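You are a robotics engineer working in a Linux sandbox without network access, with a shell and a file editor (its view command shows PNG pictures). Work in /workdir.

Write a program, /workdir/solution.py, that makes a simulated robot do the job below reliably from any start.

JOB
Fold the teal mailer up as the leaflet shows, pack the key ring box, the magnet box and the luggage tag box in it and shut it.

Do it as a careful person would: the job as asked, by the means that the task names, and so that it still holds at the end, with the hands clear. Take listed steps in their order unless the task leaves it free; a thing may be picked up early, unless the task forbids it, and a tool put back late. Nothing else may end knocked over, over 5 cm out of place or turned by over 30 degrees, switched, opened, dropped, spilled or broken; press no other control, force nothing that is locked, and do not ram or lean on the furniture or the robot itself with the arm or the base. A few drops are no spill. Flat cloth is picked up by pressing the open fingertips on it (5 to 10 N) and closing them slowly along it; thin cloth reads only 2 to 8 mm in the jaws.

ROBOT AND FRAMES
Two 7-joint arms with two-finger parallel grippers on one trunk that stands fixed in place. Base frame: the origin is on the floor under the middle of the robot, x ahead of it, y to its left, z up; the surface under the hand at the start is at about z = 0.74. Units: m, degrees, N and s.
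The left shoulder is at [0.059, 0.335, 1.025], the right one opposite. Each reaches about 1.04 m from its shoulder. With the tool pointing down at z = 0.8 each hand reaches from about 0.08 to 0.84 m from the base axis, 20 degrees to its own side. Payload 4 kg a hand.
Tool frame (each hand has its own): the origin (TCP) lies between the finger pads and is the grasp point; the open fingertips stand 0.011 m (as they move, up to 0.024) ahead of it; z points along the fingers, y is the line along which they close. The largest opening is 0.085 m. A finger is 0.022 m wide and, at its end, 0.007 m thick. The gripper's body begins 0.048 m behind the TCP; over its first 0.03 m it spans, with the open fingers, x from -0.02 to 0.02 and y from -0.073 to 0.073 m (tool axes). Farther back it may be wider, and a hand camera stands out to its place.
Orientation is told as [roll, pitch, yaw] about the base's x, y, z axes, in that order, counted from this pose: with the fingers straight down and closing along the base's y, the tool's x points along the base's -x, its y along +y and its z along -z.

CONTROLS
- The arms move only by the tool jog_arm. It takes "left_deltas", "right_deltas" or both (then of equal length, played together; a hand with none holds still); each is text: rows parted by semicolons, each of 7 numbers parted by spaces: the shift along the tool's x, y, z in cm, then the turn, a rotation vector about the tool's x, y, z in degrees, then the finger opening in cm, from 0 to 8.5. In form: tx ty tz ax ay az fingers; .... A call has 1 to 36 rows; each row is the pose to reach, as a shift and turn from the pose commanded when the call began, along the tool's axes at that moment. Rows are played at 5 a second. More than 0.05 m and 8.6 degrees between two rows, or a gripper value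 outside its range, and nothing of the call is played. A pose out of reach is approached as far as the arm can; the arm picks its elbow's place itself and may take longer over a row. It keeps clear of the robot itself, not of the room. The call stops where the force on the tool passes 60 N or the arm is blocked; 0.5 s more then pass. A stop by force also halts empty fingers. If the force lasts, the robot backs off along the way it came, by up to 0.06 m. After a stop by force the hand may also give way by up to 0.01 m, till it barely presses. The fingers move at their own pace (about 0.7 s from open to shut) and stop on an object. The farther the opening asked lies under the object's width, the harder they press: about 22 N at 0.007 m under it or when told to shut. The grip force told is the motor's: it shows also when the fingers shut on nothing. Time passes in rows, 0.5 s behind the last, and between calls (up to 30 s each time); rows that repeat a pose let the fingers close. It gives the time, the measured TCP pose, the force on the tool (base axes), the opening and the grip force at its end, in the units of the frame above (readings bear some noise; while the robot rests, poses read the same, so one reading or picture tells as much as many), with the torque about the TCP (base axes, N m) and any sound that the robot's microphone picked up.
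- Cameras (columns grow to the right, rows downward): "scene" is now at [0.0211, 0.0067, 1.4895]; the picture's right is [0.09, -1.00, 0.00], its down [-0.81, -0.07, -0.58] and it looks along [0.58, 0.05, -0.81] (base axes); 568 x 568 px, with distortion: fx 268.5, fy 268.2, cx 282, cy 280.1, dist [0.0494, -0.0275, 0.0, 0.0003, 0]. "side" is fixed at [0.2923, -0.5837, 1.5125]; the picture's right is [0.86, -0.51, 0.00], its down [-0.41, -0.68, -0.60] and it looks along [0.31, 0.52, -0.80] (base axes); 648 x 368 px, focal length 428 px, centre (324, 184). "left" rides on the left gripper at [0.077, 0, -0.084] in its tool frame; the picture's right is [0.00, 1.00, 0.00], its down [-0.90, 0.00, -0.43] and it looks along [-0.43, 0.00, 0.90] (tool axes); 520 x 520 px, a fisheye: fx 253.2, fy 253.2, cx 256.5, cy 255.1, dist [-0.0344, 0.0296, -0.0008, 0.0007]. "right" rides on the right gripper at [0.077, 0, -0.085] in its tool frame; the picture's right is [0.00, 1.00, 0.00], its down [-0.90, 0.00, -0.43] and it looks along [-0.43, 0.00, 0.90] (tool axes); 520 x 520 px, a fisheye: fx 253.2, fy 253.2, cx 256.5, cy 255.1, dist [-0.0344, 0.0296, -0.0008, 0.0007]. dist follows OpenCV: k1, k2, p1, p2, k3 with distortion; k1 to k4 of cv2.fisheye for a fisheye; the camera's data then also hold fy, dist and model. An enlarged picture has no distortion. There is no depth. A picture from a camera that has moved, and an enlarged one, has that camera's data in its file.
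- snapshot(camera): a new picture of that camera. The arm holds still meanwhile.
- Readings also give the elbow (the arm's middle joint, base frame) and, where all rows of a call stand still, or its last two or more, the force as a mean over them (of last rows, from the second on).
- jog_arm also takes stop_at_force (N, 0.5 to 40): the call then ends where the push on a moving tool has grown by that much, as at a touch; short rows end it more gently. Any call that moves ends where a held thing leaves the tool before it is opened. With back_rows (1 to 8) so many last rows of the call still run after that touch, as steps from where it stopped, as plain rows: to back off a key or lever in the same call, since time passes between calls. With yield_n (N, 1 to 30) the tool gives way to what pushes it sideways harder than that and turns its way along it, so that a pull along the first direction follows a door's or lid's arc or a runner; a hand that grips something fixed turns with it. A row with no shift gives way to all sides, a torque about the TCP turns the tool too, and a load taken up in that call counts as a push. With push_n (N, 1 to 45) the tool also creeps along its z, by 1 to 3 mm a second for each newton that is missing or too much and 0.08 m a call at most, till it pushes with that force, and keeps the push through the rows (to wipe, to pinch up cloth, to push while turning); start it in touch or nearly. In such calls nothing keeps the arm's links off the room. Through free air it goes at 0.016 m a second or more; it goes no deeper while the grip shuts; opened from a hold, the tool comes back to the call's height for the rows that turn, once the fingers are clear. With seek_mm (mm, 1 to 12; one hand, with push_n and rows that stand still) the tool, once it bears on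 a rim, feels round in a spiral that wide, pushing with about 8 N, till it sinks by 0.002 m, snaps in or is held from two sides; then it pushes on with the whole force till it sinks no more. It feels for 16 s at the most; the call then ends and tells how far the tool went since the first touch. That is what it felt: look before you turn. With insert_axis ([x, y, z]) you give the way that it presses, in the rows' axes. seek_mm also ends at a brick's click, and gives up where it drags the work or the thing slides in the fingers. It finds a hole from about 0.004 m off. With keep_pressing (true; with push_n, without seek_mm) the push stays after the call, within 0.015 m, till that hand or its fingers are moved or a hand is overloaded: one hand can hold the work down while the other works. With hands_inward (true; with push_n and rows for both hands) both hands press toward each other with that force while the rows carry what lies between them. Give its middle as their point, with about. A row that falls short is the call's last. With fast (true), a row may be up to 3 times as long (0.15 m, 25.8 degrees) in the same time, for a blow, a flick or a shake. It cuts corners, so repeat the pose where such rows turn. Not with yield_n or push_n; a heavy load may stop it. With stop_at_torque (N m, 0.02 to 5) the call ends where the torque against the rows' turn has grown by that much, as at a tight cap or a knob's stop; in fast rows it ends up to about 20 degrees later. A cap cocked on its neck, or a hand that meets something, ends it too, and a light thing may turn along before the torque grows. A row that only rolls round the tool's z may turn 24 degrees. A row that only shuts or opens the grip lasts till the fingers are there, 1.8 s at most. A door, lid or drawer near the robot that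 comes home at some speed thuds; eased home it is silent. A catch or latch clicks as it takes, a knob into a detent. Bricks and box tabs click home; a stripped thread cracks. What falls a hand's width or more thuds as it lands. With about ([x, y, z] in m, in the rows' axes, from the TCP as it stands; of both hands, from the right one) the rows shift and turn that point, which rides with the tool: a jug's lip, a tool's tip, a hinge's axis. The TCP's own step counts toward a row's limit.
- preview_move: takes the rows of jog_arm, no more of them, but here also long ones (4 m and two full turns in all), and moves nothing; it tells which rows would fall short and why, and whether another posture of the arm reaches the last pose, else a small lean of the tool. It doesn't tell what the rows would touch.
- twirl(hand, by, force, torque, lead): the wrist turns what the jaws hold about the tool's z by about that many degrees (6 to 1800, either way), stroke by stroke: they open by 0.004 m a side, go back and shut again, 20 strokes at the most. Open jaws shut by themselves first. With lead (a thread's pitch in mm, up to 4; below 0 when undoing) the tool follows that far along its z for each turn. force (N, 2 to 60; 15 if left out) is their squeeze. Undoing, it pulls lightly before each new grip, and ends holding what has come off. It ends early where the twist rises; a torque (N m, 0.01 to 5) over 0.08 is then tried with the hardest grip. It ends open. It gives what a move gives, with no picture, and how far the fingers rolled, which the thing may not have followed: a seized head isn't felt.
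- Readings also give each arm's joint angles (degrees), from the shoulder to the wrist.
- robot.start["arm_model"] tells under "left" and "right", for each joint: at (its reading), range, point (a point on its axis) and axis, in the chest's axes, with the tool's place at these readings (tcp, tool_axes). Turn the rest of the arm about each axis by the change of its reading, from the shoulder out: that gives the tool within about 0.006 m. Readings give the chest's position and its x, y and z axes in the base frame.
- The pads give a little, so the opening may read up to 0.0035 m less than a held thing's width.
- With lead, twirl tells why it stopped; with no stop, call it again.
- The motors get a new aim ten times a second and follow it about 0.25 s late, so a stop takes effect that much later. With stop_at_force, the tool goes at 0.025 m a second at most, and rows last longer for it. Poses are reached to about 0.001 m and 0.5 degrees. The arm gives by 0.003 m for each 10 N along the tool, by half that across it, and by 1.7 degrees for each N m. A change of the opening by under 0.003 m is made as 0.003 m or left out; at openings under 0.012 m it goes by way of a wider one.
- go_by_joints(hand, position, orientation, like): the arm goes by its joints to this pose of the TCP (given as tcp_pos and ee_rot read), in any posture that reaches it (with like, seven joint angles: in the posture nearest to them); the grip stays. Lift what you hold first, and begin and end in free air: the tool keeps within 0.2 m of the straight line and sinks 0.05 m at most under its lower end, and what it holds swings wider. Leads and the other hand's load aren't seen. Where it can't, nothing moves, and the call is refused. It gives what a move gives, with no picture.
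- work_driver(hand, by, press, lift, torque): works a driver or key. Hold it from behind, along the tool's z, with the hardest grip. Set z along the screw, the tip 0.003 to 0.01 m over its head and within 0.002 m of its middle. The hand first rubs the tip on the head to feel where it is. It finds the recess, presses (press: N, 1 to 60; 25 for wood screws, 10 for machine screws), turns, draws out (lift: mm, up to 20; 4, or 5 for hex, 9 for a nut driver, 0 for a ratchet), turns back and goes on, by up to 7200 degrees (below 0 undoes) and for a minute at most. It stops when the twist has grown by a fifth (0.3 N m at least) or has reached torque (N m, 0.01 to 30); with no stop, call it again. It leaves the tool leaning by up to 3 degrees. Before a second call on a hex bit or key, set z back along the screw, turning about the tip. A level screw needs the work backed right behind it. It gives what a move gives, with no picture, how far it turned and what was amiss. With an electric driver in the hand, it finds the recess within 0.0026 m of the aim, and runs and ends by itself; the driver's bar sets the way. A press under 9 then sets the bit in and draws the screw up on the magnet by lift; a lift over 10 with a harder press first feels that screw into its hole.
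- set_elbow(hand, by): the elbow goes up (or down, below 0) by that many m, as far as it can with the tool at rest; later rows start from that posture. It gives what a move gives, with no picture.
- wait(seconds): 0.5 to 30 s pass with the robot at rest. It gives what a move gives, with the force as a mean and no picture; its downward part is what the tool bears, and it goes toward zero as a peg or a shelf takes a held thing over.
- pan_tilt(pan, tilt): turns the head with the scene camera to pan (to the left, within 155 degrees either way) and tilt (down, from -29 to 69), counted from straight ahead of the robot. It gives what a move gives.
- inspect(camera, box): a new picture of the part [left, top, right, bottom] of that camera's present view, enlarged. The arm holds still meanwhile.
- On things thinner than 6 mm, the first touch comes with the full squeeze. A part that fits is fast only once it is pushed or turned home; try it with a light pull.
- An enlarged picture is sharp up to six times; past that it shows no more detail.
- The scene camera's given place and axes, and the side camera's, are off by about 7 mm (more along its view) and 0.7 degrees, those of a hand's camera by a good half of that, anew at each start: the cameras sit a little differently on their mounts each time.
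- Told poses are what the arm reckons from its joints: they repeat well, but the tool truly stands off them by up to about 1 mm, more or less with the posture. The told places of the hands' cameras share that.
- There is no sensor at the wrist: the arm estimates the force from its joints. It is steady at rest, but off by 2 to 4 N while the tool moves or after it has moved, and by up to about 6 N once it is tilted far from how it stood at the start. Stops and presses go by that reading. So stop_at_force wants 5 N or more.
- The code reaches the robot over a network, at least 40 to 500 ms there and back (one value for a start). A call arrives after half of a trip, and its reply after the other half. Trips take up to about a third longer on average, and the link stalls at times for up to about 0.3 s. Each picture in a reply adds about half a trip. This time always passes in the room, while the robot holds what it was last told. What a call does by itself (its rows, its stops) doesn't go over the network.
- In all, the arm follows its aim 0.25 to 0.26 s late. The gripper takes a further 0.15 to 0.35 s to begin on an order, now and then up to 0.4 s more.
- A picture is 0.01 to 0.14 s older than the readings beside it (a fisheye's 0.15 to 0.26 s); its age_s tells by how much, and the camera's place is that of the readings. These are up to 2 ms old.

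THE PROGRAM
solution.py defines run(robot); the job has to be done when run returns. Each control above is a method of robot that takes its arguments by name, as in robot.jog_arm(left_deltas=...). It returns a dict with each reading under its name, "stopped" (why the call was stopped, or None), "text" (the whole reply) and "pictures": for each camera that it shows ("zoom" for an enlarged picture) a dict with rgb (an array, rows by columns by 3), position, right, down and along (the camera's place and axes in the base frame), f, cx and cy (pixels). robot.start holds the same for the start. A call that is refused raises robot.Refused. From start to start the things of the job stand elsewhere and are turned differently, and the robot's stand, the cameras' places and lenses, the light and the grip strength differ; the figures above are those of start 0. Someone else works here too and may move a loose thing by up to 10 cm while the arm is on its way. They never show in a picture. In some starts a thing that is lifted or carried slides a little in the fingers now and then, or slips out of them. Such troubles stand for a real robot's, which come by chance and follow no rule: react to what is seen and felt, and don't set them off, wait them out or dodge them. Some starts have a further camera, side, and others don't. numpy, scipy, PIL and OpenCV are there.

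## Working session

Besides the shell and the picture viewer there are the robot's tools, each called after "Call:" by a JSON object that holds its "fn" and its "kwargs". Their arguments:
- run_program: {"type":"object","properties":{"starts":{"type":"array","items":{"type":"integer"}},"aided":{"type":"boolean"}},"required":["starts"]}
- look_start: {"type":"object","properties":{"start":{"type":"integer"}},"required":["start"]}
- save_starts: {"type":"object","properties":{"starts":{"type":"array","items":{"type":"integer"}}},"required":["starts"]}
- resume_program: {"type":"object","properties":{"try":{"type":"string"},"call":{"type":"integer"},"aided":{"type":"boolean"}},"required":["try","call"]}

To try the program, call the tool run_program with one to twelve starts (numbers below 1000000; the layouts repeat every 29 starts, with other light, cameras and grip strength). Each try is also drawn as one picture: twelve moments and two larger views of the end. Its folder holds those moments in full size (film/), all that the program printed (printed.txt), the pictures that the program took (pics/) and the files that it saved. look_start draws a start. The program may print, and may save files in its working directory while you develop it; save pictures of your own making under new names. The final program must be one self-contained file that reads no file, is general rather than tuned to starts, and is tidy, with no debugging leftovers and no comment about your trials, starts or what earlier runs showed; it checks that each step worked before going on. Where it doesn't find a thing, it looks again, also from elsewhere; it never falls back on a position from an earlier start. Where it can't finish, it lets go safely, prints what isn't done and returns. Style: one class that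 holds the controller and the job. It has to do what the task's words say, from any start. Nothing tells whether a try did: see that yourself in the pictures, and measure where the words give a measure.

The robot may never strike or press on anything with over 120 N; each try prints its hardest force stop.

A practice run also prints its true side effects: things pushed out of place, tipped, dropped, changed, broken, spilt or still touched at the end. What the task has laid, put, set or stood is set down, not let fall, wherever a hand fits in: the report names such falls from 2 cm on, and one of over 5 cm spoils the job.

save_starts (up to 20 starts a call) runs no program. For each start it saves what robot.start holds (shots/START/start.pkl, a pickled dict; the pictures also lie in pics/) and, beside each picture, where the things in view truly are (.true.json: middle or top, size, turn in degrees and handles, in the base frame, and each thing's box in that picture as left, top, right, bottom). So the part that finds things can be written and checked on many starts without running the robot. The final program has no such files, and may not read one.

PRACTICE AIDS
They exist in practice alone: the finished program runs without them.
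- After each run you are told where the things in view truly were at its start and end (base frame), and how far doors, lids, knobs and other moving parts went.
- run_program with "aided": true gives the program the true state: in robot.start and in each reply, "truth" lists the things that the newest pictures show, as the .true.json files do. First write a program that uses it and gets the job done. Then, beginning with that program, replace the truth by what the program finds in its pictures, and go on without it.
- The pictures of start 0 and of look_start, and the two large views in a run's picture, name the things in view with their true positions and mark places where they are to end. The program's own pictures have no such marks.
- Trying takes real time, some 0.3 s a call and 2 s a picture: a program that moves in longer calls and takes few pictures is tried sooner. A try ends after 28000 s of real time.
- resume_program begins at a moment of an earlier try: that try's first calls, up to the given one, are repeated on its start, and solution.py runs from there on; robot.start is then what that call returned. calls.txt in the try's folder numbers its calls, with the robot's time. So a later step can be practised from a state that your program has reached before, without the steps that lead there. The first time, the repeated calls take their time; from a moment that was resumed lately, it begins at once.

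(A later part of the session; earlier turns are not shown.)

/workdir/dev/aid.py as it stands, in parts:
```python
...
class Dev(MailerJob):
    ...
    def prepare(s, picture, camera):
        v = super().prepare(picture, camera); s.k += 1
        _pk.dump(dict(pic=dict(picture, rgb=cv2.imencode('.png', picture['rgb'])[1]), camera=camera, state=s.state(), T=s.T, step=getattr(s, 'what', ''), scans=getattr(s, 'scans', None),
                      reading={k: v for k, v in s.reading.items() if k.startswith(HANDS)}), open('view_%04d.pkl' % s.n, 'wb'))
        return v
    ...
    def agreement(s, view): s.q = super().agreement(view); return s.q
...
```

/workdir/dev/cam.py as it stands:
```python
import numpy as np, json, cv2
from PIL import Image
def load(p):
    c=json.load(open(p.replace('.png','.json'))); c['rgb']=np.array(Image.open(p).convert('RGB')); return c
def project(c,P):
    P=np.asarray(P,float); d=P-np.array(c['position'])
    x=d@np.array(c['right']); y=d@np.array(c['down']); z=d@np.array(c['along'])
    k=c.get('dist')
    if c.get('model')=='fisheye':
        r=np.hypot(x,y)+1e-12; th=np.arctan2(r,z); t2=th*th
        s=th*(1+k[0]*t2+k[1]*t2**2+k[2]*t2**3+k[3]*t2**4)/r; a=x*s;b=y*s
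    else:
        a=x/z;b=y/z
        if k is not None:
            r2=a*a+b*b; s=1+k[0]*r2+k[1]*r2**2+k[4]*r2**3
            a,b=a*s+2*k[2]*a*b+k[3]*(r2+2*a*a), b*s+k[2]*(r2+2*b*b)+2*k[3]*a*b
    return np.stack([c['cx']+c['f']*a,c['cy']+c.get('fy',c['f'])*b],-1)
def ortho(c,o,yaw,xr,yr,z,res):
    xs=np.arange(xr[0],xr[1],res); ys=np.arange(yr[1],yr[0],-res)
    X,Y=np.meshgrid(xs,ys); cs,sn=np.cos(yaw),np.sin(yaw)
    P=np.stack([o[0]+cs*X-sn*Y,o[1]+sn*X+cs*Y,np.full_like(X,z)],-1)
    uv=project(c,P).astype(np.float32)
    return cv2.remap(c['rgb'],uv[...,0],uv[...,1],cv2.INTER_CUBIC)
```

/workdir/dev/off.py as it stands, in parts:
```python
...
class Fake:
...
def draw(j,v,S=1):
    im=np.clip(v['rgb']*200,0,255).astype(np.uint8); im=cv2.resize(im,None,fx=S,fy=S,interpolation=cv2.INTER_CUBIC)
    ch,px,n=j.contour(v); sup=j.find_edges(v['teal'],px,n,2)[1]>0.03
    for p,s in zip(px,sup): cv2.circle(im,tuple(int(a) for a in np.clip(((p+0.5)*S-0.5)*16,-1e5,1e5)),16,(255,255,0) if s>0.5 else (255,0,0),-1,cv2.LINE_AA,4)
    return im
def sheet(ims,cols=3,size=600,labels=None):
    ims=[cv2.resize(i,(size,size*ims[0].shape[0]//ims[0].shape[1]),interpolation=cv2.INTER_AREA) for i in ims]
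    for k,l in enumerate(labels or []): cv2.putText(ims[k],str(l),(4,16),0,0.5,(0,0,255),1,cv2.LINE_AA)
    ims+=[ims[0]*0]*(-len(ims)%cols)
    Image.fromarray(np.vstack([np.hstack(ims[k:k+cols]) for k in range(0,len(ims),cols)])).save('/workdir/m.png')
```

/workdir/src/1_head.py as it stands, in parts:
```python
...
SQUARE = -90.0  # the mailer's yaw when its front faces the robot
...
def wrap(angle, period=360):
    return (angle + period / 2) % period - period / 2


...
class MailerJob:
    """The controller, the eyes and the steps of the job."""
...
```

```bash
cd /workdir && awk '/== 21 pack/,/== 25 pack/' runs/043_start2/log.txt | cut -c1-200 | sed 's/ q \[[^]]*\]//' 
```

```text
== 21 pack the magnet box (call 478)
 look 479 x1 [486. -49. -87.] err [ 1.7 -1.2  0.3] q 0.90 {} tilt 0 | bw=89 fw=89 lbe=89 lfe=89 liw=95 low=90 lwt=84 rbe=89 rfe=89 riw=95 row=90 rwt=84
 box 480 mb scene [ 487. -416.    0.] z 0.748 tilt 0 err [ 4.7  0.1 -1.2] m 0.93
   481 jog right tip [364.4 -15.9  70.6] F [-1.7 -0.6  2. ] w 85.1  
 box 483 mb right [ 487. -416.    0.] z 0.748 tilt 0 err [-1.8  1.6 -0.3] m 0.95
   484 jog right tip [362.4 -22.9  30.6] F [-2.4  0.1  0.6] w 77.1  
   485 jog right tip [362.4 -22.8   5.9] F [-1.1 -2.2  2. ] w 77.1  
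   486 jog right tip [362.2 -22.1   5.9] F [-2.1 -1.3  1.8] w 61.2  
   487 jog right tip [362.7 -21.8   5.7] F [-1.7 -0.5  1.4] w 54.3  
   488 jog right tip [18.1  0.5 89.1] F [-2.  -1.  -1.1] w 54.3  
 look 489 x1 [486. -49. -87.] err [ 2.  -1.3  0.3] q 0.87 {} tilt 0 | bw=89 fw=89 lbe=89 lfe=89 liw=95 low=90 lwt=84 rbe=89 rfe=89 riw=95 row=90 rwt=84
 note in hand magnet box [ 2.1  1.3 -1.1] 0.9088184237480164
   492 jog right tip [18.7  2.9 83.9] F [-1.5 -0.2  0.7] w 54.3  
   493 jog right tip [19.1  2.6  9.1] F [-1.4  0.4  1.2] w 54.3  
   494 jog right tip [19.1  2.3 11. ] F [-1.8  0.   1.8] w 62.3  
   495 jog right tip [ 19.1   1.8 121.2] F [-1.  -0.6 -0.1] w 62.3  
   496 jog right tip [  0.4   9.5 133.8] F [-1.9 -0.4  0.6] w 85.1  
 box 498 mb right [494. -69.  93.] z 0.751 tilt 0 err [ 1.8 -1.6 -0.5] m 0.95
   499 jog right tip [190.6 -39.8 170.2] F [-4.   1.6  0.2] w 0.0  
   500 jog right tip [189.8 -38.7 235.8] F [ 0.8 -0.4  0.6] w 0.0  
   501 go_ right tip [ 281.7 -154.9  315.7] F [-0.1  0.6  0.1] w 0.0  
 inside {'krb': [-455, -40, 8, -71, 0], 'mb': [20, 7, 11, 0, 0], 'ltb': [-443, 252, 8, 87, 0]}
== 22 place the magnet box (call 501)
   502 jog left tip [-169.9   -0.6  148.5] F [ 0.2  0.5 -0.2] w 60.4  
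   503 jog left tip [-129.7   -0.6  115.3] F [-0.2  0.5  0.3] w 60.4  
 look 504 x1 [486. -49. -87.] err [ 1.8 -1.1  0.4] q 0.90 {} tilt 0 | bw=89 fw=89 lbe=89 lfe=89 liw=95 low=90 lwt=84 rbe=89 rfe=89 riw=95 row=90 rwt=84
   505 jog left tip [-110.3   14.1   90.8] F [ 5.1 12.8 35.4] w 65.4  
   506 jog left tip [-108.9   15.3   88.2] F [0.4 1.  0.3] w 60.0 stopped in row 4 (left hand): the force on the tool changed by as much 
   507 jog left tip [-108.9   15.6   60. ] F [0.4 1.1 1.4] w 60.0  
 look 508 x1 [484.  -58.  -90.5] err [ 0.  -1.4 -1.3] q 0.98 {} tilt 0 | bw=91 fw=89 lbe=90 lfe=89 liw=95 low=90 lwt=84 lw=-2 rbe=89 rfe=89 riw=95 row=90 rwt=84
   509 jog right tip [150.4 -40.2 170. ] F [-2.  -0.5  1.3] w 0.0  
   510 jog right tip [16.6  6.3 26.9] F [-1.5 -1.1  2.4] w 0.0  
   511 jog right tip [15.7  6.  21.2] F [-1.6 -2.3  3.7] w 0.0 stopped in row 6 (right hand): the force on the tool changed by as muc 
   512 jog right tip [15.7  6.  21.1] F [-3.  -3.4  9. ] w 0.0  
   513 jog right tip [44.3  3.5 21.1] F [-2.5  0.7  4.3] w 0.0  
   514 jog right tip [ 46.8   2.5 116.4] F [-2.3  0.1  0.7] w 0.0  
   515 jog right tip [150.2 -39.9 170. ] F [ 0.1 -0.5  1.2] w 0.0  
   516 jog left tip [-119.     9.3  229.7] F [ 0.3  1.4 -0.2] w 60.0  
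   517 go_ left tip [-395.7 -146.9  320.6] F [-0.2  0.1 -0.8] w 60.0  
 look 518 x1 [484.  -65.  -92.2] err [ 0.2 -1.8  0. ] q 0.98 {} tilt 0 | bw=91 fw=89 lbe=90 lfe=89 liw=95 low=90 lwt=84 lw=-2 rbe=90 rfe=89 riw=95 row=90 rwt=84
   519 jog right tip [ -0.5   9.7 135. ] F [-1.9  0.9  3.9] w 84.7  
 box 521 mb right [490. -87.  88.] z 0.751 tilt 0 err [ 2.2 -1.  -0.2] m 0.95
   522 jog right tip [150.  -39.9 170.1] F [-0.6 -2.5  1.2] w 0.0  
   523 jog right tip [150.7 -39.5 235.5] F [-1.  -1.5  1.9] w 0.0  
   524 go_ right tip [ 278.3 -124.2  316.1] F [-1.1 -1.5  0.9] w 0.0  
 inside {'krb': [-465, -79, 8, -66, 0], 'mb': [22, 7, 11, 0, 0], 'ltb': [-479, 213, 8, -88, 0]}
== 23 pack the luggage tag box (call 524)
 look 525 x1 [484.  -65.  -92.2] err [ 0.3 -1.5  0.3] q 0.97 {} tilt 0 | bw=91 fw=89 lbe=90 lfe=89 liw=95 low=90 lwt=84 lw=-2 rbe=90 rfe=89 riw=95 row=90 rwt=84
 box 526 ltb scene [ 715.  406. -180.] z 0.748 tilt 0 err [-2.8  0.5  1.6] m 0.92
   527 jog left tip [-479.9  211.3   68.3] F [ 0.4 -0.3 -0.3] w 84.7  
 box 529 ltb left [ 715.  406. -180.] z 0.748 tilt 0 err [ 0.4 -1.2  0.1] m 0.97
   530 jog left tip [-477.9  214.2   28.6] F [-0.9  0.8 -0.1] w 74.1  
   531 jog left tip [-478.2  214.5    3.2] F [ 0.2 -0.1  0.6] w 74.1  
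   532 jog left tip [-477.7  214.4    3.4] F [ 0.4  0.4 -0.7] w 58.1  
   533 jog left tip [-478.   214.2    3. ] F [-0.2  0.3 -0.7] w 51.3  
   534 jog left tip [-19.5  -1.   85.2] F [-0.3  0.8 -1.7] w 51.3  
 look 535 x1 [484.  -65.  -92.2] err [ 0.6 -1.6  0.2] q 0.98 {} tilt 0 | bw=91 fw=89 lbe=90 lfe=89 liw=95 low=90 lwt=84 lw=-2 rbe=90 rfe=89 riw=95 row=90 rwt=84
 note in hand luggage tag box [ 1.6  0.6 -2. ] 0.893639326095581
   538 jog left tip [-19.8   0.6  80.7] F [-1.1  0.3  0.3] w 51.3  
   539 jog left tip [-20.1   1.1  21.8] F [-1.3  0.7  0.8] w 51.3 stopped in row 14 (left hand): the force on the tool changed by as muc 
   540 jog left tip [-20.1   0.8  23.5] F [-1.1  0.4  0.4] w 59.7  
   541 jog left tip [-20.    0.2 134.3] F [-0.6 -0.4 -0.6] w 59.3  
   542 jog left tip [ -0.    9.1 133.7] F [-0.7  0.5  0.3] w 85.1  
!! BOX 544 ltb left [488. -44.  88.] z 0.761 tilt 25 err [4.8 1.8 5.9] m 0.90
   545 jog left tip [-190.4  -39.8  169.4] F [ 0.9  0.3 -0.6] w 0.0  
   546 jog left tip [-189.8  -39.8  235.6] F [ 0.9 -0.7 -0.1] w 0.0  
   547 go_ left tip [-402.1 -148.7  316. ] F [-0.2  1.1  0.5] w 0.0  
 inside {'krb': [-465, -79, 8, -66, 0], 'mb': [22, 7, 11, 0, 0], 'ltb': [-21, 3, 21, 0, 25]}
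== 24 place the luggage tag box (call 547)
   548 jog right tip [169.6  -0.2 149.5] F [-2.3 -0.1  0.9] w 60.4  
   549 jog right tip [129.5  -0.6 116.3] F [-2.4 -0.6  4. ] w 60.4  
 look 550 x1 [484.  -65.  -92.2] err [ 0.2 -1.6  0.2] q 0.97 {} tilt 0 | bw=91 fw=89 lbe=90 lfe=89 liw=95 low=90 lwt=84 lw=-2 rbe=90 rfe=89 riw=95 row=90 rwt=84
   551 jog right tip [102.8  -0.6  71.5] F [-1.   0.   3.1] w 60.4  
   552 jog right tip [103.   -1.1  54.4] F [-1.1 -0.4  1.6] w 60.4  
!! TROUBLE 552 place the luggage tag box | <run_path>.MailerJob.Trouble: the right hand met nothing where it should
   553 jog right tip [142.8  -1.6 111.7] F [-2.5  0.9  1.6] w 60.4  
   554 jog right tip [142.3  -2.  244. ] F [ 0.7 -0.6  1.7] w 60.4  
   555 go_ right tip [ 278.4 -124.9  320.9] F [-2.9 -1.7  1.7] w 60.4  
   556 jog right tip [169.2  -1.3 149.7] F [-0.8  1.   2.7] w 60.4  
   557 jog right tip [129.7  -0.9 116.4] F [-1.6  2.3  1.3] w 60.4  
 look 558 x1 [482.  -47.  -90.1] err [ 0.1 -1.1  1.2] q 0.97 {} tilt 0 | bw=91 fw=89 lbe=90 lfe=89 liw=95 low=90 lwt=84 rbe=90 rfe=89 riw=95 row=90 rwt=84
   559 jog right tip [130.1  -1.2 116.4] F [-1.4  1.8  0.7] w 60.4  
 look 560 x1 [482.  -47.  -90.1] err [ 0.  -1.1  1.2] q 0.96 {} tilt 0 | bw=91 fw=89 lbe=90 lfe=89 liw=95 low=90 lwt=84 rbe=90 rfe=89 riw=95 row=90 rwt=84
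   561 jog right tip [112.3  12.2  91.2] F [  3.5 -11.2  40.6] w 65.7  
   562 jog right tip [113.7  16.9  85.7] F [-2.2  0.3  2. ] w 56.6 stopped in row 5 (right hand): the force on the tool changed by as muc 
   563 jog right tip [113.7  15.9  64.1] F [-1.5  0.2  1.4] w 60.8  
!! VISION 564 x1 [482.  -40.  -87.7] err [-0.  -1.   2.5] q 0.96 {} tilt 0 | bw=91 fw=89 lbe=90 lfe=89 liw=95 low=90 lwt=84 rbe=90 rfe=89 riw=95 row=90 rwt=84 rw=-2
   565 jog left tip [-149.7  -40.5  170.1] F [ 0.   0.1 -0.7] w 0.0  
   566 jog left tip [-20.6   5.8  30.6] F [-2.   2.4  7. ] w 0.0  
   567 jog left tip [-20.5   5.8  30.7] F [-1.5  1.9  3.5] w 0.0 stopped in row 4 (left hand): the force on the tool changed by as much 
   568 jog left tip [-20.3   5.9  30.4] F [-2.6  2.3 10.4] w 0.0  
   569 jog left tip [-59.    1.6  14.8] F [0.  0.2 0.2] w 0.0  
   570 jog left tip [-57.1   1.4 112.1] F [-0.5 -0.2 -0.9] w 0.0  
   571 jog left tip [-150.7  -39.1  170. ] F [ 0.8 -0.6 -0.4] w 0.0  
   572 jog right tip [122.2  12.4 229.5] F [-1.2 -0.1  2.3] w 60.8  
   573 go_ right tip [ 294.6 -144.2  320.8] F [0.  1.5 1.8] w 60.8  
 look 574 x1 [483.  -40.  -85.8] err [-0.7 -1.5  0.9] q 0.96 {} tilt 0 | bw=91 fw=89 lbe=90 lfe=89 liw=95 low=90 lwt=84 rbe=90 rfe=89 riw=95 row=90 rwt=84 rw=-2
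   575 jog left tip [ -1.2  10.3 135.2] F [-0.6 -0.2 -0.8] w 85.1  
 box 577 ltb left [486. -20.  94.] z 0.76 tilt 21 err [3.8 2.6 3.9] m 0.92
   578 jog left tip [-150.   -38.8  170. ] F [-0.1 -0.3  0.9] w 0.0  
   579 jog left tip [-150.2  -39.5  236.2] F [ 0.5 -1.1  0.1] w 0.0  
   580 go_ left tip [-391.9  -98.1  316.1] F [0.3 0.4 0.8] w 0.0  
 inside {'krb': [-446, -27, 8, -72, 0], 'mb': [28, 8, 11, 0, 0], 'ltb': [-20, 4, 20, 0, 21]}
== 25 pack the key ring box (call 580)
```

View /workdir/runs/043_start2/film.png

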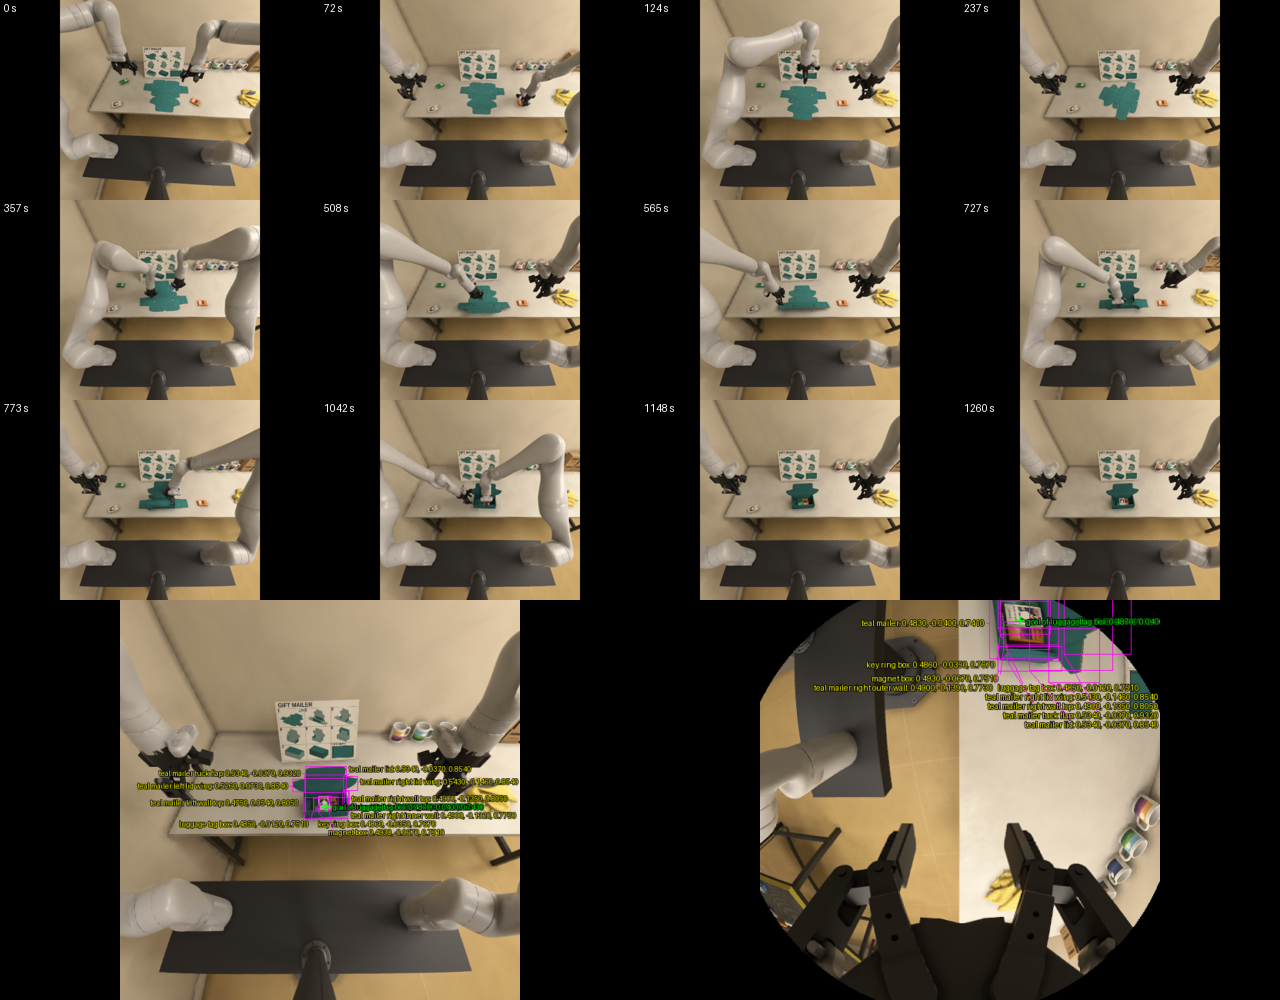

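```bash
cd /workdir && cat dev/geo.py dev/off.py; ls runs/043_start2/pics | tail -30; ls start0/pics
```

```text
"""offline helpers: arm kinematics, mailer model, gripper clearance"""
import numpy as np, pickle
from scipy.spatial.transform import Rotation as Rot
from lib import *
import cv2
PT=np.array([[.06,.33,-.1284],[.06,.3354,0],[.06,.3417,.2104],[.06,.3353,.4208],[.06,.329,.6292],[.06,.3288,.7351],[.06,.3286,.9025]])
AX=np.array([[0,0,-1.],[0,1,0],[0,0,1],[0,1,0],[0,0,1],[0,1,0],[0,0,1]])
LO=np.array([-175,-126,-175,2,-175,-117,-175.]); HI=np.array([175,126,175,145,175,117,175.])
def fk(h,q):
    sg=1 if h=='left' else -1
    R=np.eye(3); t=np.array([0,0,1.0249]); P=[];A=[]
    for p,a,x in zip(PT*[1,sg,1],AX*[1,1,sg],np.radians(q)):
        P.append(R@p+t); A.append(R@a)
        K=np.array([[0,-a[2],a[1]],[a[2],0,-a[0]],[-a[1],a[0],0]]); E=np.eye(3)+np.sin(x)*K+(1-np.cos(x))*K@K
        t=t+R@(p-E@p); R=R@E
    return R@np.array([.06,.3286*sg,1.0446])+t,R@np.diag([-1.,-1,1]),np.array(P),np.array(A)
def ik(h,p,R,q0,it=60):
    q=np.array(q0,float)
    for k in range(it):
        t,Q,P,A=fk(h,q); e=np.r_[p-t,0.3*Rot.from_matrix(R@Q.T).as_rotvec()]
        if np.linalg.norm(e)<2e-4: break
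        J=np.vstack([np.cross(A,t-P).T,0.3*A.T])
        W=np.ones(7)
        for _ in range(2):
            Jw=J*W; d=W*(Jw.T@np.linalg.solve(Jw@Jw.T+1e-4*np.eye(6),e)); d=np.degrees(d)
            W=np.where(((q>HI-4)&(d>0))|((q<LO+4)&(d<0)),0.03,W)
        d*=min(1,15/np.abs(d).max()); q=np.clip(q+d,LO+1,HI-1)
    return q,np.linalg.norm(e)
READY=[-22,18,-35,98,11,68,-15]
# panels: name -> (parent, pivot, axis, polygon), flat coordinates in mm
def panels():
    P={'floor':(None,None,None,[(-98.2,-51.5),(98.2,-51.5),(98.2,51.5),(-98.2,51.5)]),
     'fw':('floor',(0,-51.5),(-1,0),[(-95,-51.5),(-95,-114.7),(-11,-114.7),(-8,-107),(0,-103.7),(8,-107),(11,-114.7),(95,-114.7),(95,-51.5)]),
     'bw':('floor',(0,51.5),(1,0),[(-95,51.5),(95,51.5),(95,114.5),(-95,114.5)]),
     'l':('bw',(0,114.5),(1,0),[(-87,114.5),(87,114.5),(87,214.3),(-87,214.3)]),
     'tf':('l',(0,214.3),(1,0),[(-82,214.3),(82,214.3),(82,251),(76,264.5),(63,270.3),(-63,270.3),(-76,264.5),(-82,251)])}
    for n,s in (('r',1),('l',-1)):
        m=lambda pts:[(s*x,y) for x,y in pts]
        ear=[(95,54),(138,54),(141.5,57.5),(141.5,97),(118,110.5),(95,112.5)]
        P[n+'be']=('bw',(95*s,0),(0,-s),m(ear)); P[n+'fe']=('fw',(95*s,0),(0,-s),m([(x,-y) for x,y in ear]))
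        P[n+'lw']=('l',(87*s,0),(0,-s),m([(87,117.5),(100,120.5),(114,129),(127,141.5),(140,158),(140,188),(87,207.5)]))
        P[n+'ow']=('floor',(98.2*s,0),(0,-s),m([(98.2,-52.5),(161.3,-52.5),(161.3,52.5),(98.2,52.5)]))
        P[n+'wt']=(n+'ow',(161.3*s,0),(0,-s),m([(161.3,-48.5),(168.1,-48.5),(168.1,48.5),(161.3,48.5)]))
        P[n+'iw']=(n+'wt',(168.1*s,0),(0,-s),m([(168.1,-48.3),(228,-45.3),(228,-11),(231,-9),(231,9),(228,11),(228,45.3),(168.1,48.3)]))
    return P
PAN=panels()
def frames(ang):
    F={}
    for n,(par,piv,ax,_) in PAN.items():
        if par is None: F[n]=(np.eye(3),np.zeros(3)); continue
        R,t=F[par]; E=rv([*ax,0],ang.get(n,0)); p=np.array([*piv,1.5]); F[n]=(R@E,t+R@(p-E@p))
    return F
SAMP={}
for n,(_,_,_,poly) in PAN.items():
    c=np.array(poly,np.float32); pts=[]
    for a,b in zip(c,np.roll(c,-1,0)): pts+=list(np.linspace(a,b,int(np.linalg.norm(b-a)/2)+2))
    pts+=[(x,y) for x in np.arange(c[:,0].min(),c[:,0].max(),4) for y in np.arange(c[:,1].min(),c[:,1].max(),4) if cv2.pointPolygonTest(c,(float(x),float(y)),False)>0]
    SAMP[n]=np.c_[np.array(pts),np.full(len(pts),1.5)]
def cloud(ang):
    F=frames(ang); return {n:SAMP[n]@F[n][0].T+F[n][1] for n in PAN}
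def parts(w):
    """boxes (name, centre, half, rot) in the tool frame, mm"""
    tz=tiplen(w/1000)*1000; h=w/2; B=[]; I=np.eye(3)
    def link(n,a,b,hx,ht):
        a=np.array([0,*a]);b=np.array([0,*b]); d=b-a; L=np.linalg.norm(d); z=d/L
        B.append((n,(a+b)/2,np.array([hx,ht,L/2+ht*0.7]),np.stack([[1,0,0],np.cross(z,[1,0,0]),z],1)))
    f=w/85
    for s in (1,-1):
        B.append(('pad',np.array([0,s*(h+3),tz-19]),np.array([11,3,19]),I))
        B.append(('sup',np.array([0,s*(h+9.5),tz-24]),np.array([8,3.5,17]),I))
        link('lnk',(s*(h+7.5),tz-44),(s*13,-79),18,6)
        link('fol',(s*(h+10),tz-44),(s*(h+26),tz-51),13,6)
        link('cpl',(s*(h+26),tz-51),(s*(57+6*f),-68-23*f),13,6.5)
        link('drv',(s*(57+6*f),-68-23*f),(s*31,-86),8,8)
    B.append(('palm',np.array([0,0,-66]),np.array([13,24,15]),I))
    B.append(('palm',np.array([0,0,-93]),np.array([13,43,15]),I))
    B.append(('block',np.array([-43.5,0,-104]),np.array([12,14,18.5]),I))
    B.append(('cam',np.array([82,0,-103]),np.array([13,13,13]),Ry(-25)))
    B.append(('stalk',np.array([54,0,-118]),np.array([20,5,5]),Ry(-25)))
    B.append(('vis',np.array([55,0,-157]),np.array([23,46,13]),I))
    return B
def sdf(pts,w):
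    """pts in the tool frame -> dict part -> distances"""
    D={}
    for n,c,hf,R in parts(w):
        q=np.abs((pts-c)@R)-hf; d=np.linalg.norm(np.maximum(q,0),axis=1)+np.minimum(q.max(1),0)
        D[n]=np.minimum(D.get(n,1e9),d)
    q=np.stack([np.hypot(pts[:,0],pts[:,1])-39,np.abs(pts[:,2]+230)-124],1)
    D['base']=np.linalg.norm(np.maximum(q,0),axis=1)+np.minimum(q.max(1),0)
    return D
def hull(w):
    pts=[]
    g=np.array([(a,b,c) for a in(-1,0,1) for b in(-1,0,1) for c in(-1,-.5,0,.5,1)])
    for n,c,hf,R in parts(w): pts+=list(c+(g*hf)@R.T)
    pts+=[(39*np.cos(a),39*np.sin(a),z) for a in np.arange(0,6.28,.4) for z in np.arange(-106,-350,-15)]
    return np.array(pts)
def clear(pose,ang,lim=6,other=None):
    """pose = (tcp in mailer mm, R, w mm); returns near pairs"""
    p,R,w=pose; out={}
    for n,pts in cloud(ang).items():
        for k,d in sdf((pts-p)@R,w).items():
            if d.min()-1.5<lim: out[k+':'+n]=round(float(d.min()-1.5),1)
    z=(hull(w)@R.T+p)[:,2].min()
    if z<lim: out['table']=round(float(z),1)
    if other is not None:
        pts=hull(other[2])@other[1].T+other[0]
        d=min(v.min() for v in sdf((pts-p)@R,w).values())
        if d<30: out['hand']=round(float(d),1)
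    return out
def mori(yaw=0,lean=0,toward=0):
    x=np.array([np.cos(np.radians(yaw)),np.sin(np.radians(yaw)),0]); z=np.array([0,0,-1.]); t=np.radians(toward)
    return rv([-np.sin(t),np.cos(t),0],lean)@np.stack([x,np.cross(z,x),z],1)
def mtip(xyz,R,w=0.,off=(0,0,0)): return (np.array(xyz,float)-R@(np.array([0,0,tiplen(w/1000)*1000])+off),R,w)
def reach(h,poses,o=(0.45,0),q0=READY):
    M=Rz(-90); q=np.array(q0,float); out=[]
    cur=fk(h,q)[:2]
    for p,R,w in poses:
        P=np.array([*o,0.74])+M@p/1000; Q=M@R
        v=Rot.from_matrix(cur[1].T@Q).as_rotvec(); n=int(max(np.linalg.norm(v)/0.25,np.linalg.norm(P-cur[0])/0.08))+1
        for k in range(1,n+1): q,e=ik(h,cur[0]+(P-cur[0])*k/n,cur[1]@Rot.from_rotvec(v*k/n).as_matrix(),q)
        cur=(P,Q); out.append((np.round(q).astype(int),round(e*1000,1)))
    return out
import sys,os,pickle,json,time,types
sys.path.insert(0,'/workdir/dev')
import numpy as np, cv2
from PIL import Image
np.set_printoptions(suppress=True,linewidth=200,precision=1)
import glob
src=''.join(open(f).read() for f in sorted(glob.glob('/workdir/src/[0-9]_*.py')))
exec(compile(src,'all','exec'))
from cam import load
class Fake:
    def __init__(s,i=8): s.start=pickle.load(open(f'/workdir/shots/{i}/start.pkl','rb'))
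if not hasattr(MailerJob,'measured'): MailerJob.measured=lambda s,h:(1000*np.array(s.reading[h+'_tcp_pos']),Rotation.from_euler('xyz',s.reading[h+'_ee_rot'],degrees=True).as_matrix()@FINGERS_DOWN,1000*s.reading[h+'_opening'])
def truth(i):
    t=json.load(open(f'/workdir/shots/{i}/pics/000_scene.true.json')); return {x['name']:x for x in t['things']}
def draw(j,v,S=1):
    im=np.clip(v['rgb']*200,0,255).astype(np.uint8); im=cv2.resize(im,None,fx=S,fy=S,interpolation=cv2.INTER_CUBIC)
    ch,px,n=j.contour(v); sup=j.find_edges(v['teal'],px,n,2)[1]>0.03
    for p,s in zip(px,sup): cv2.circle(im,tuple(int(a) for a in np.clip(((p+0.5)*S-0.5)*16,-1e5,1e5)),16,(255,255,0) if s>0.5 else (255,0,0),-1,cv2.LINE_AA,4)
    return im
def sheet(ims,cols=3,size=600,labels=None):
    ims=[cv2.resize(i,(size,size*ims[0].shape[0]//ims[0].shape[1]),interpolation=cv2.INTER_AREA) for i in ims]
    for k,l in enumerate(labels or []): cv2.putText(ims[k],str(l),(4,16),0,0.5,(0,0,255),1,cv2.LINE_AA)
    ims+=[ims[0]*0]*(-len(ims)%cols)
    Image.fromarray(np.vstack([np.hstack(ims[k:k+cols]) for k in range(0,len(ims),cols)])).save('/workdir/m.png')
645_zoom.json
645_zoom.png
647_left.json
647_left.png
653_zoom.json
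653_zoom.png
654_scene.json
654_scene.png
657_left.json
657_left.png
661_left.json
661_left.png
667_zoom.json
667_zoom.png
669_left.json
669_left.png
675_zoom.json
675_zoom.png
676_scene.json
676_scene.png
679_left.json
679_left.png
683_left.json
683_left.png
689_zoom.json
689_zoom.png
691_left.json
691_left.png
698_left.json
698_left.png
000_left.json
000_left.png
000_right.json
000_right.png
000_scene.json
000_scene.png
000_side.json
000_side.png
```

```bash
cd /workdir && awk '/== 7 slide/,/== 8 /' runs/043_start2/log.txt | cut -c1-170 | sed 's/ q \[[^]]*\]//' | awk 'NR<=8 || (NR>=22 && NR<=75)'; awk '/== 12 move/,/== 13 /' runs/043_start2/log.txt | cut -c1-150 | sed 's/ q \[[^]]*\]//'
```

```text
== 7 slide the blank into reach (call 63)
 look 64 x1 [644. -41.  87.] err [-0.2 -0.7  0.7] q 1.00 {} tilt 0 | 
   65 jog left tip [  1.8  34.3 109.1] F [-1.3 -0.5  0.9] w 60.4  
 look 66 x1 [644.  -41.   87.2] err [-0.3 -0.7  0.6] q 0.99 {} tilt 0 | 
   67 jog left tip [ 1.6 34.7 10.8] F [-1.   0.   0.5] w 60.4  
   68 jog left tip [ 1.  34.6  2.5] F [-0.5  1.   2.9] w 60.4 stopped in row 9 (left hand): the force on the tool changed by as much 
   69 jog left tip [ 1.  34.   2.2] F [-3.   3.8 15.1] w 61.6  
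 look 70 x1 [644.  -41.   87.2] err [-0.1 -0.8  0.5] q 1.00 {} tilt 0 | 
   84 jog left tip [  0.4  26.2 241.1] F [ 0.  -0.2  0.7] w 59.3  
   85 go_ left tip [381.6 240.5 321.4] F [-0.9 -0.2  1.3] w 59.3  
 look 86 x1 [583.  -51.   87.2] err [ 0.  -0.5  0.6] q 1.00 {} tilt 0 | 
   87 jog left tip [ 80.2 117.5 108.1] F [-0.3  1.1  0.4] w 0.0  
 look 88 x1 [583.  -51.   87.2] err [ 0.  -0.4  0.6] q 1.00 {} tilt 0 | 
   89 jog left tip [ 80.1 117.7  10.1] F [ 1.1 -0.2  0.3] w 0.0  
   90 jog left tip [ 80.  118.    2.5] F [ 0.6 -0.7  2.3] w 0.0 stopped in row 7 (left hand): the force on the tool changed by as much 
   91 jog left tip [ 80.  118.    2.3] F [-2.9  2.  15.1] w 0.0  
   92 jog right tip [-79.5 -49.4 109.2] F [-0.8 -1.   2.3] w 0.0  
 look 93 x1 [583.  -51.   87.2] err [-0.  -0.3  0.6] q 1.00 {} tilt 0 | 
   94 jog right tip [-78.8 -48.9  12.3] F [-2.2 -0.7  0.6] w 0.0  
   95 jog right tip [-79.5 -48.6   3.5] F [-2.3 -1.6  0.1] w 0.0 stopped in row 9 (right hand): the force on the tool changed by as muc 
   96 jog right tip [-79.3 -49.3   3.3] F [-7.2 -3.2 15.4] w 0.0  
   97 jog left tip [ 86.8 -44.    2.3] F [-4.7  3.2 14.6] w 0.0  
   97 jog right tip [-85.6 106.7   3.1] F [ 1.3 -5.2 16.2] w 0.0  
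   98 jog left tip [ 80.  118.8  51.9] F [ 0.1 -0.5  0.9] w 0.0  
   99 jog right tip [-78.7 -49.4  54.7] F [-1.8  0.3  1.4] w 0.0  
   100 jog left tip [ 77.2 269.2 202.2] F [-0.7 -0.6  0.3] w 0.0  
   101 jog left tip [ 77.3 269.  236. ] F [ 0.2 -0.9  1. ] w 0.0  
   102 go_ left tip [-205.8  420.3  315.3] F [-0.1 -0.8  0.3] w 0.0  
   103 jog right tip [ -76.3 -199.   205.6] F [-0.7 -1.5  0. ] w 0.0  
   104 jog right tip [ -76.2 -199.1  236.9] F [-3.3 -1.3 -0.3] w 0.0  
   105 go_ right tip [-193.  -259.3  315.5] F [-3.   0.9  1. ] w 0.0  
 look 108 x3 [562.  -84.   13.9] err [ 0.2 -0.5  0.4] q 1.00 {} tilt 0 | 
   109 jog left tip [-25.3 148.3 110.5] F [-0.7  0.4  0.4] w 0.0  
 look 110 x1 [562.  -84.   13.9] err [ 0.2 -0.5  0.4] q 1.00 {} tilt 0 | 
   111 jog left tip [-26.3 147.9  12. ] F [ 0.  -0.2  0.7] w 0.0  
   112 jog left tip [-26.1 147.5   2.3] F [0.5 0.  2.5] w 0.0 stopped in row 9 (left hand): the force on the tool changed by as much 
   113 jog left tip [-26.1 147.5   2. ] F [-3.1  2.5 14.9] w 0.0  
   114 jog right tip [ 24.2 -77.6 109.1] F [-2.   1.   0.3] w 0.0  
 look 115 x1 [562.  -84.   13.9] err [ 0.2 -0.5  0.4] q 1.00 {} tilt 0 | 
   116 jog right tip [ 23.8 -77.6  11.5] F [-0.2 -1.4  1.9] w 0.0  
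   117 jog right tip [ 23.2 -77.5   3.4] F [-1.1 -0.5  2.1] w 0.0 stopped in row 9 (right hand): the force on the tool changed by as muc 
   118 jog right tip [ 23.5 -77.8   3.3] F [-6.  -2.5 15.9] w 0.0  
   119 jog left tip [ 70.9 124.4   2.2] F [-7.5  2.8 15.9] w 0.0  
   119 jog right tip [-66.9 -57.2   3.1] F [ 5.3 -3.9 14.4] w 0.0  
   120 jog left tip [-27.1 146.8  53.5] F [-0.4  0.4  0.4] w 0.0  
   121 jog right tip [ 24.  -76.8  53.8] F [-2.4  0.  -1.5] w 0.0  
   122 jog left tip [-117.7  264.9  203.4] F [ 0.3 -0.5  0.8] w 0.0  
   123 jog left tip [-117.7  265.7  235.7] F [ 0.  -0.4  1. ] w 0.0  
   124 go_ left tip [-401.   219.7  315.4] F [ 0.3  0.5 -0.2] w 0.0  
   125 jog right tip [ 116.5 -194.6  203.5] F [-3.1  0.7  1.4] w 0.0  
   126 jog right tip [ 116.2 -194.4  235.1] F [-3.2 -1.7  0.9] w 0.0  
   127 go_ right tip [  16.5 -317.2  315.9] F [-3.4 -1.9  1.1] w 0.0  
 look 130 x3 [545.  -83.  -16.9] err [ 1.3 -1.3  0.5] q 1.00 {} tilt 0 | 
   131 jog right tip [  0.   33.2 110.1] F [-1.6 -1.9 -0.2] w 60.4  
 look 132 x1 [545.  -83.  -16.9] err [ 1.  -1.3  0.4] q 1.00 {} tilt 0 | 
   133 jog right tip [ 0.3 33.4 11.6] F [-3.5  0.8  1.2] w 60.4  
   134 jog right tip [ 0.4 33.4  4.9] F [-3.2 -0.3 -0.2] w 69.9 stopped in row 8 (right hand): the force on the tool changed by as muc 
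   135 jog right tip [ 1.6 33.9  3.3] F [-5.3 -3.  14.9] w 61.6  
 look 136 x1 [546.  -83.  -16.9] err [ 0.3 -1.2  0.5] q 1.00 {} tilt 0 | 
   137 jog right tip [-9.9 31.6  2.9] F [ 2.8  0.5 13.3] w 61.6  
   138 jog right tip [ 1.7 33.7 72.5] F [-3.7 -0.5 -0.3] w 59.3 stopped in row 3 (right hand): the held thing left the tool; the comma 
   139 jog right tip [  6.4  35.9 240.4] F [-2.3 -1.8 -0.7] w 59.3  
== 12 move the mailer out (call 327)
   328 jog left tip [-170.5   32.5    4.6] F [-5.5 -0.7 14.8] w 71.4  
   329 jog left tip [-174.    -0.5   79.8] F [0.6 0.1 1.4] w 69.2 stopped in row 3 (left hand): the held thing left th
   330 jog left tip [-172.7   -1.9  243.1] F [0.2 0.3 0.6] w 69.2  
   331 go_ left tip [-397.2 -115.8  322.6] F [ 0.6 -0.9  1.2] w 69.2  
 look 332 x1 [471.  -50.  -88.9] err [ 2.4 -1.1  0.9] q 0.63 {} tilt 0 | bw=89 fw=90 lbe=-23 lfe=-18 rbe=-23 rfe=-18
!! TROUBLE 332 move the mailer out | <run_path>.MailerJob.Trouble: the mailer does not follow the hand
   333 jog left tip [-199.8   -0.4  199. ] F [-1.3 -0.4  0.7] w 69.2  
   334 jog left tip [-172.8   -1.   108.7] F [ 0.  -0.9  0.8] w 69.2  
 look 337 x3 [471.  -50.  -88.9] err [ 2.7 -1.4  0.1] q 0.60 {} tilt 0 | bw=89 fw=90 lbe=-23 lfe=-18 rbe=-23 rfe=-18
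   338 jog left tip [-173.    -1.4   12.3] F [ 0.3 -0.5  1.2] w 69.2  
   339 jog left tip [-172.6   -1.2    5.4] F [-0.5 -0.3  2.4] w 69.2 stopped in row 7 (left hand): the force on the to
   340 jog left tip [-172.5    0.1    4.4] F [-4.6  0.2 34.6] w 74.9  
   341 jog left tip [-172.1   11.1    4.3] F [-6.6 -0.7 16.1] w 71.4  
   342 jog left tip [-172.7   -3.5   75.7] F [ 0.4 -0.1  1.2] w 69.2 stopped in row 3 (left hand): the held thing left
   343 jog left tip [-171.4   -4.9  241.9] F [ 0.2 -0.5  1.3] w 69.2  
   344 go_ left tip [-392.9 -131.7  323.8] F [-0.5  0.1  1.4] w 69.2  
 look 347 x3 [481.  -50.  -89.1] err [ 1.7 -1.   0.3] q 0.60 {} tilt 0 | bw=88 fw=90 lbe=-23 lfe=-18 rbe=-23 rfe=-18
== 13 fold the right back ear in (call 347)
```

```bash
cd /workdir && cat > dev/rv.py <<'E'
"""replay saved views"""
from off import *
def loadv(f):
    d=pickle.load(open(f,'rb')); j=MailerJob(Fake(8)); st=dict(d['state']); ov=st.pop('overview',None); j.__dict__.update(st)
    j.reading=dict(j.reading,**d['reading']); pic=dict(d['pic'],rgb=cv2.imdecode(d['pic']['rgb'],-1)); 
    for k in j.panels: j.folds.setdefault(k,0.)
    return j,j.prepare(pic,d['camera']),d
def tplace(T):
    m=T['teal mailer']; yaw=m['yaw']; c=np.array(m['centre'][:2])*1000
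    if 'left outer wall' in T and 'right outer wall' in T:
        e=np.array(T['right outer wall']['pivot'])-T['left outer wall']['pivot']; yaw=yaw+wrap(np.degrees(np.arctan2(e[1],e[0]))-yaw)/2
    return np.r_[c,SQUARE+wrap(yaw-SQUARE)]
def tfolds(T): return {k:t['now'] for k,t in T.items() if 'now' in t}
def near(run,n):
    fs=sorted(glob.glob('/workdir/runs/%s_*/view_*.pkl'%run)); return min(fs,key=lambda f:abs(int(f[-8:-4])-n))
if __name__=='__main__':
    ims=[];L=[]
    for a in sys.argv[2:]:
        f=near(sys.argv[1],int(a)); j,v,d=loadv(f)
        j.place=tplace(d['T']); ims.append(draw(j,v)); L.append('%s q%.2f'%(f[-8:-4],j.agreement(v)))
    sheet(ims,min(3,len(ims)),560,L)
E
cd dev && python3 rv.py 043 267 332 347 377 441 479
```

```text
(no output)
```

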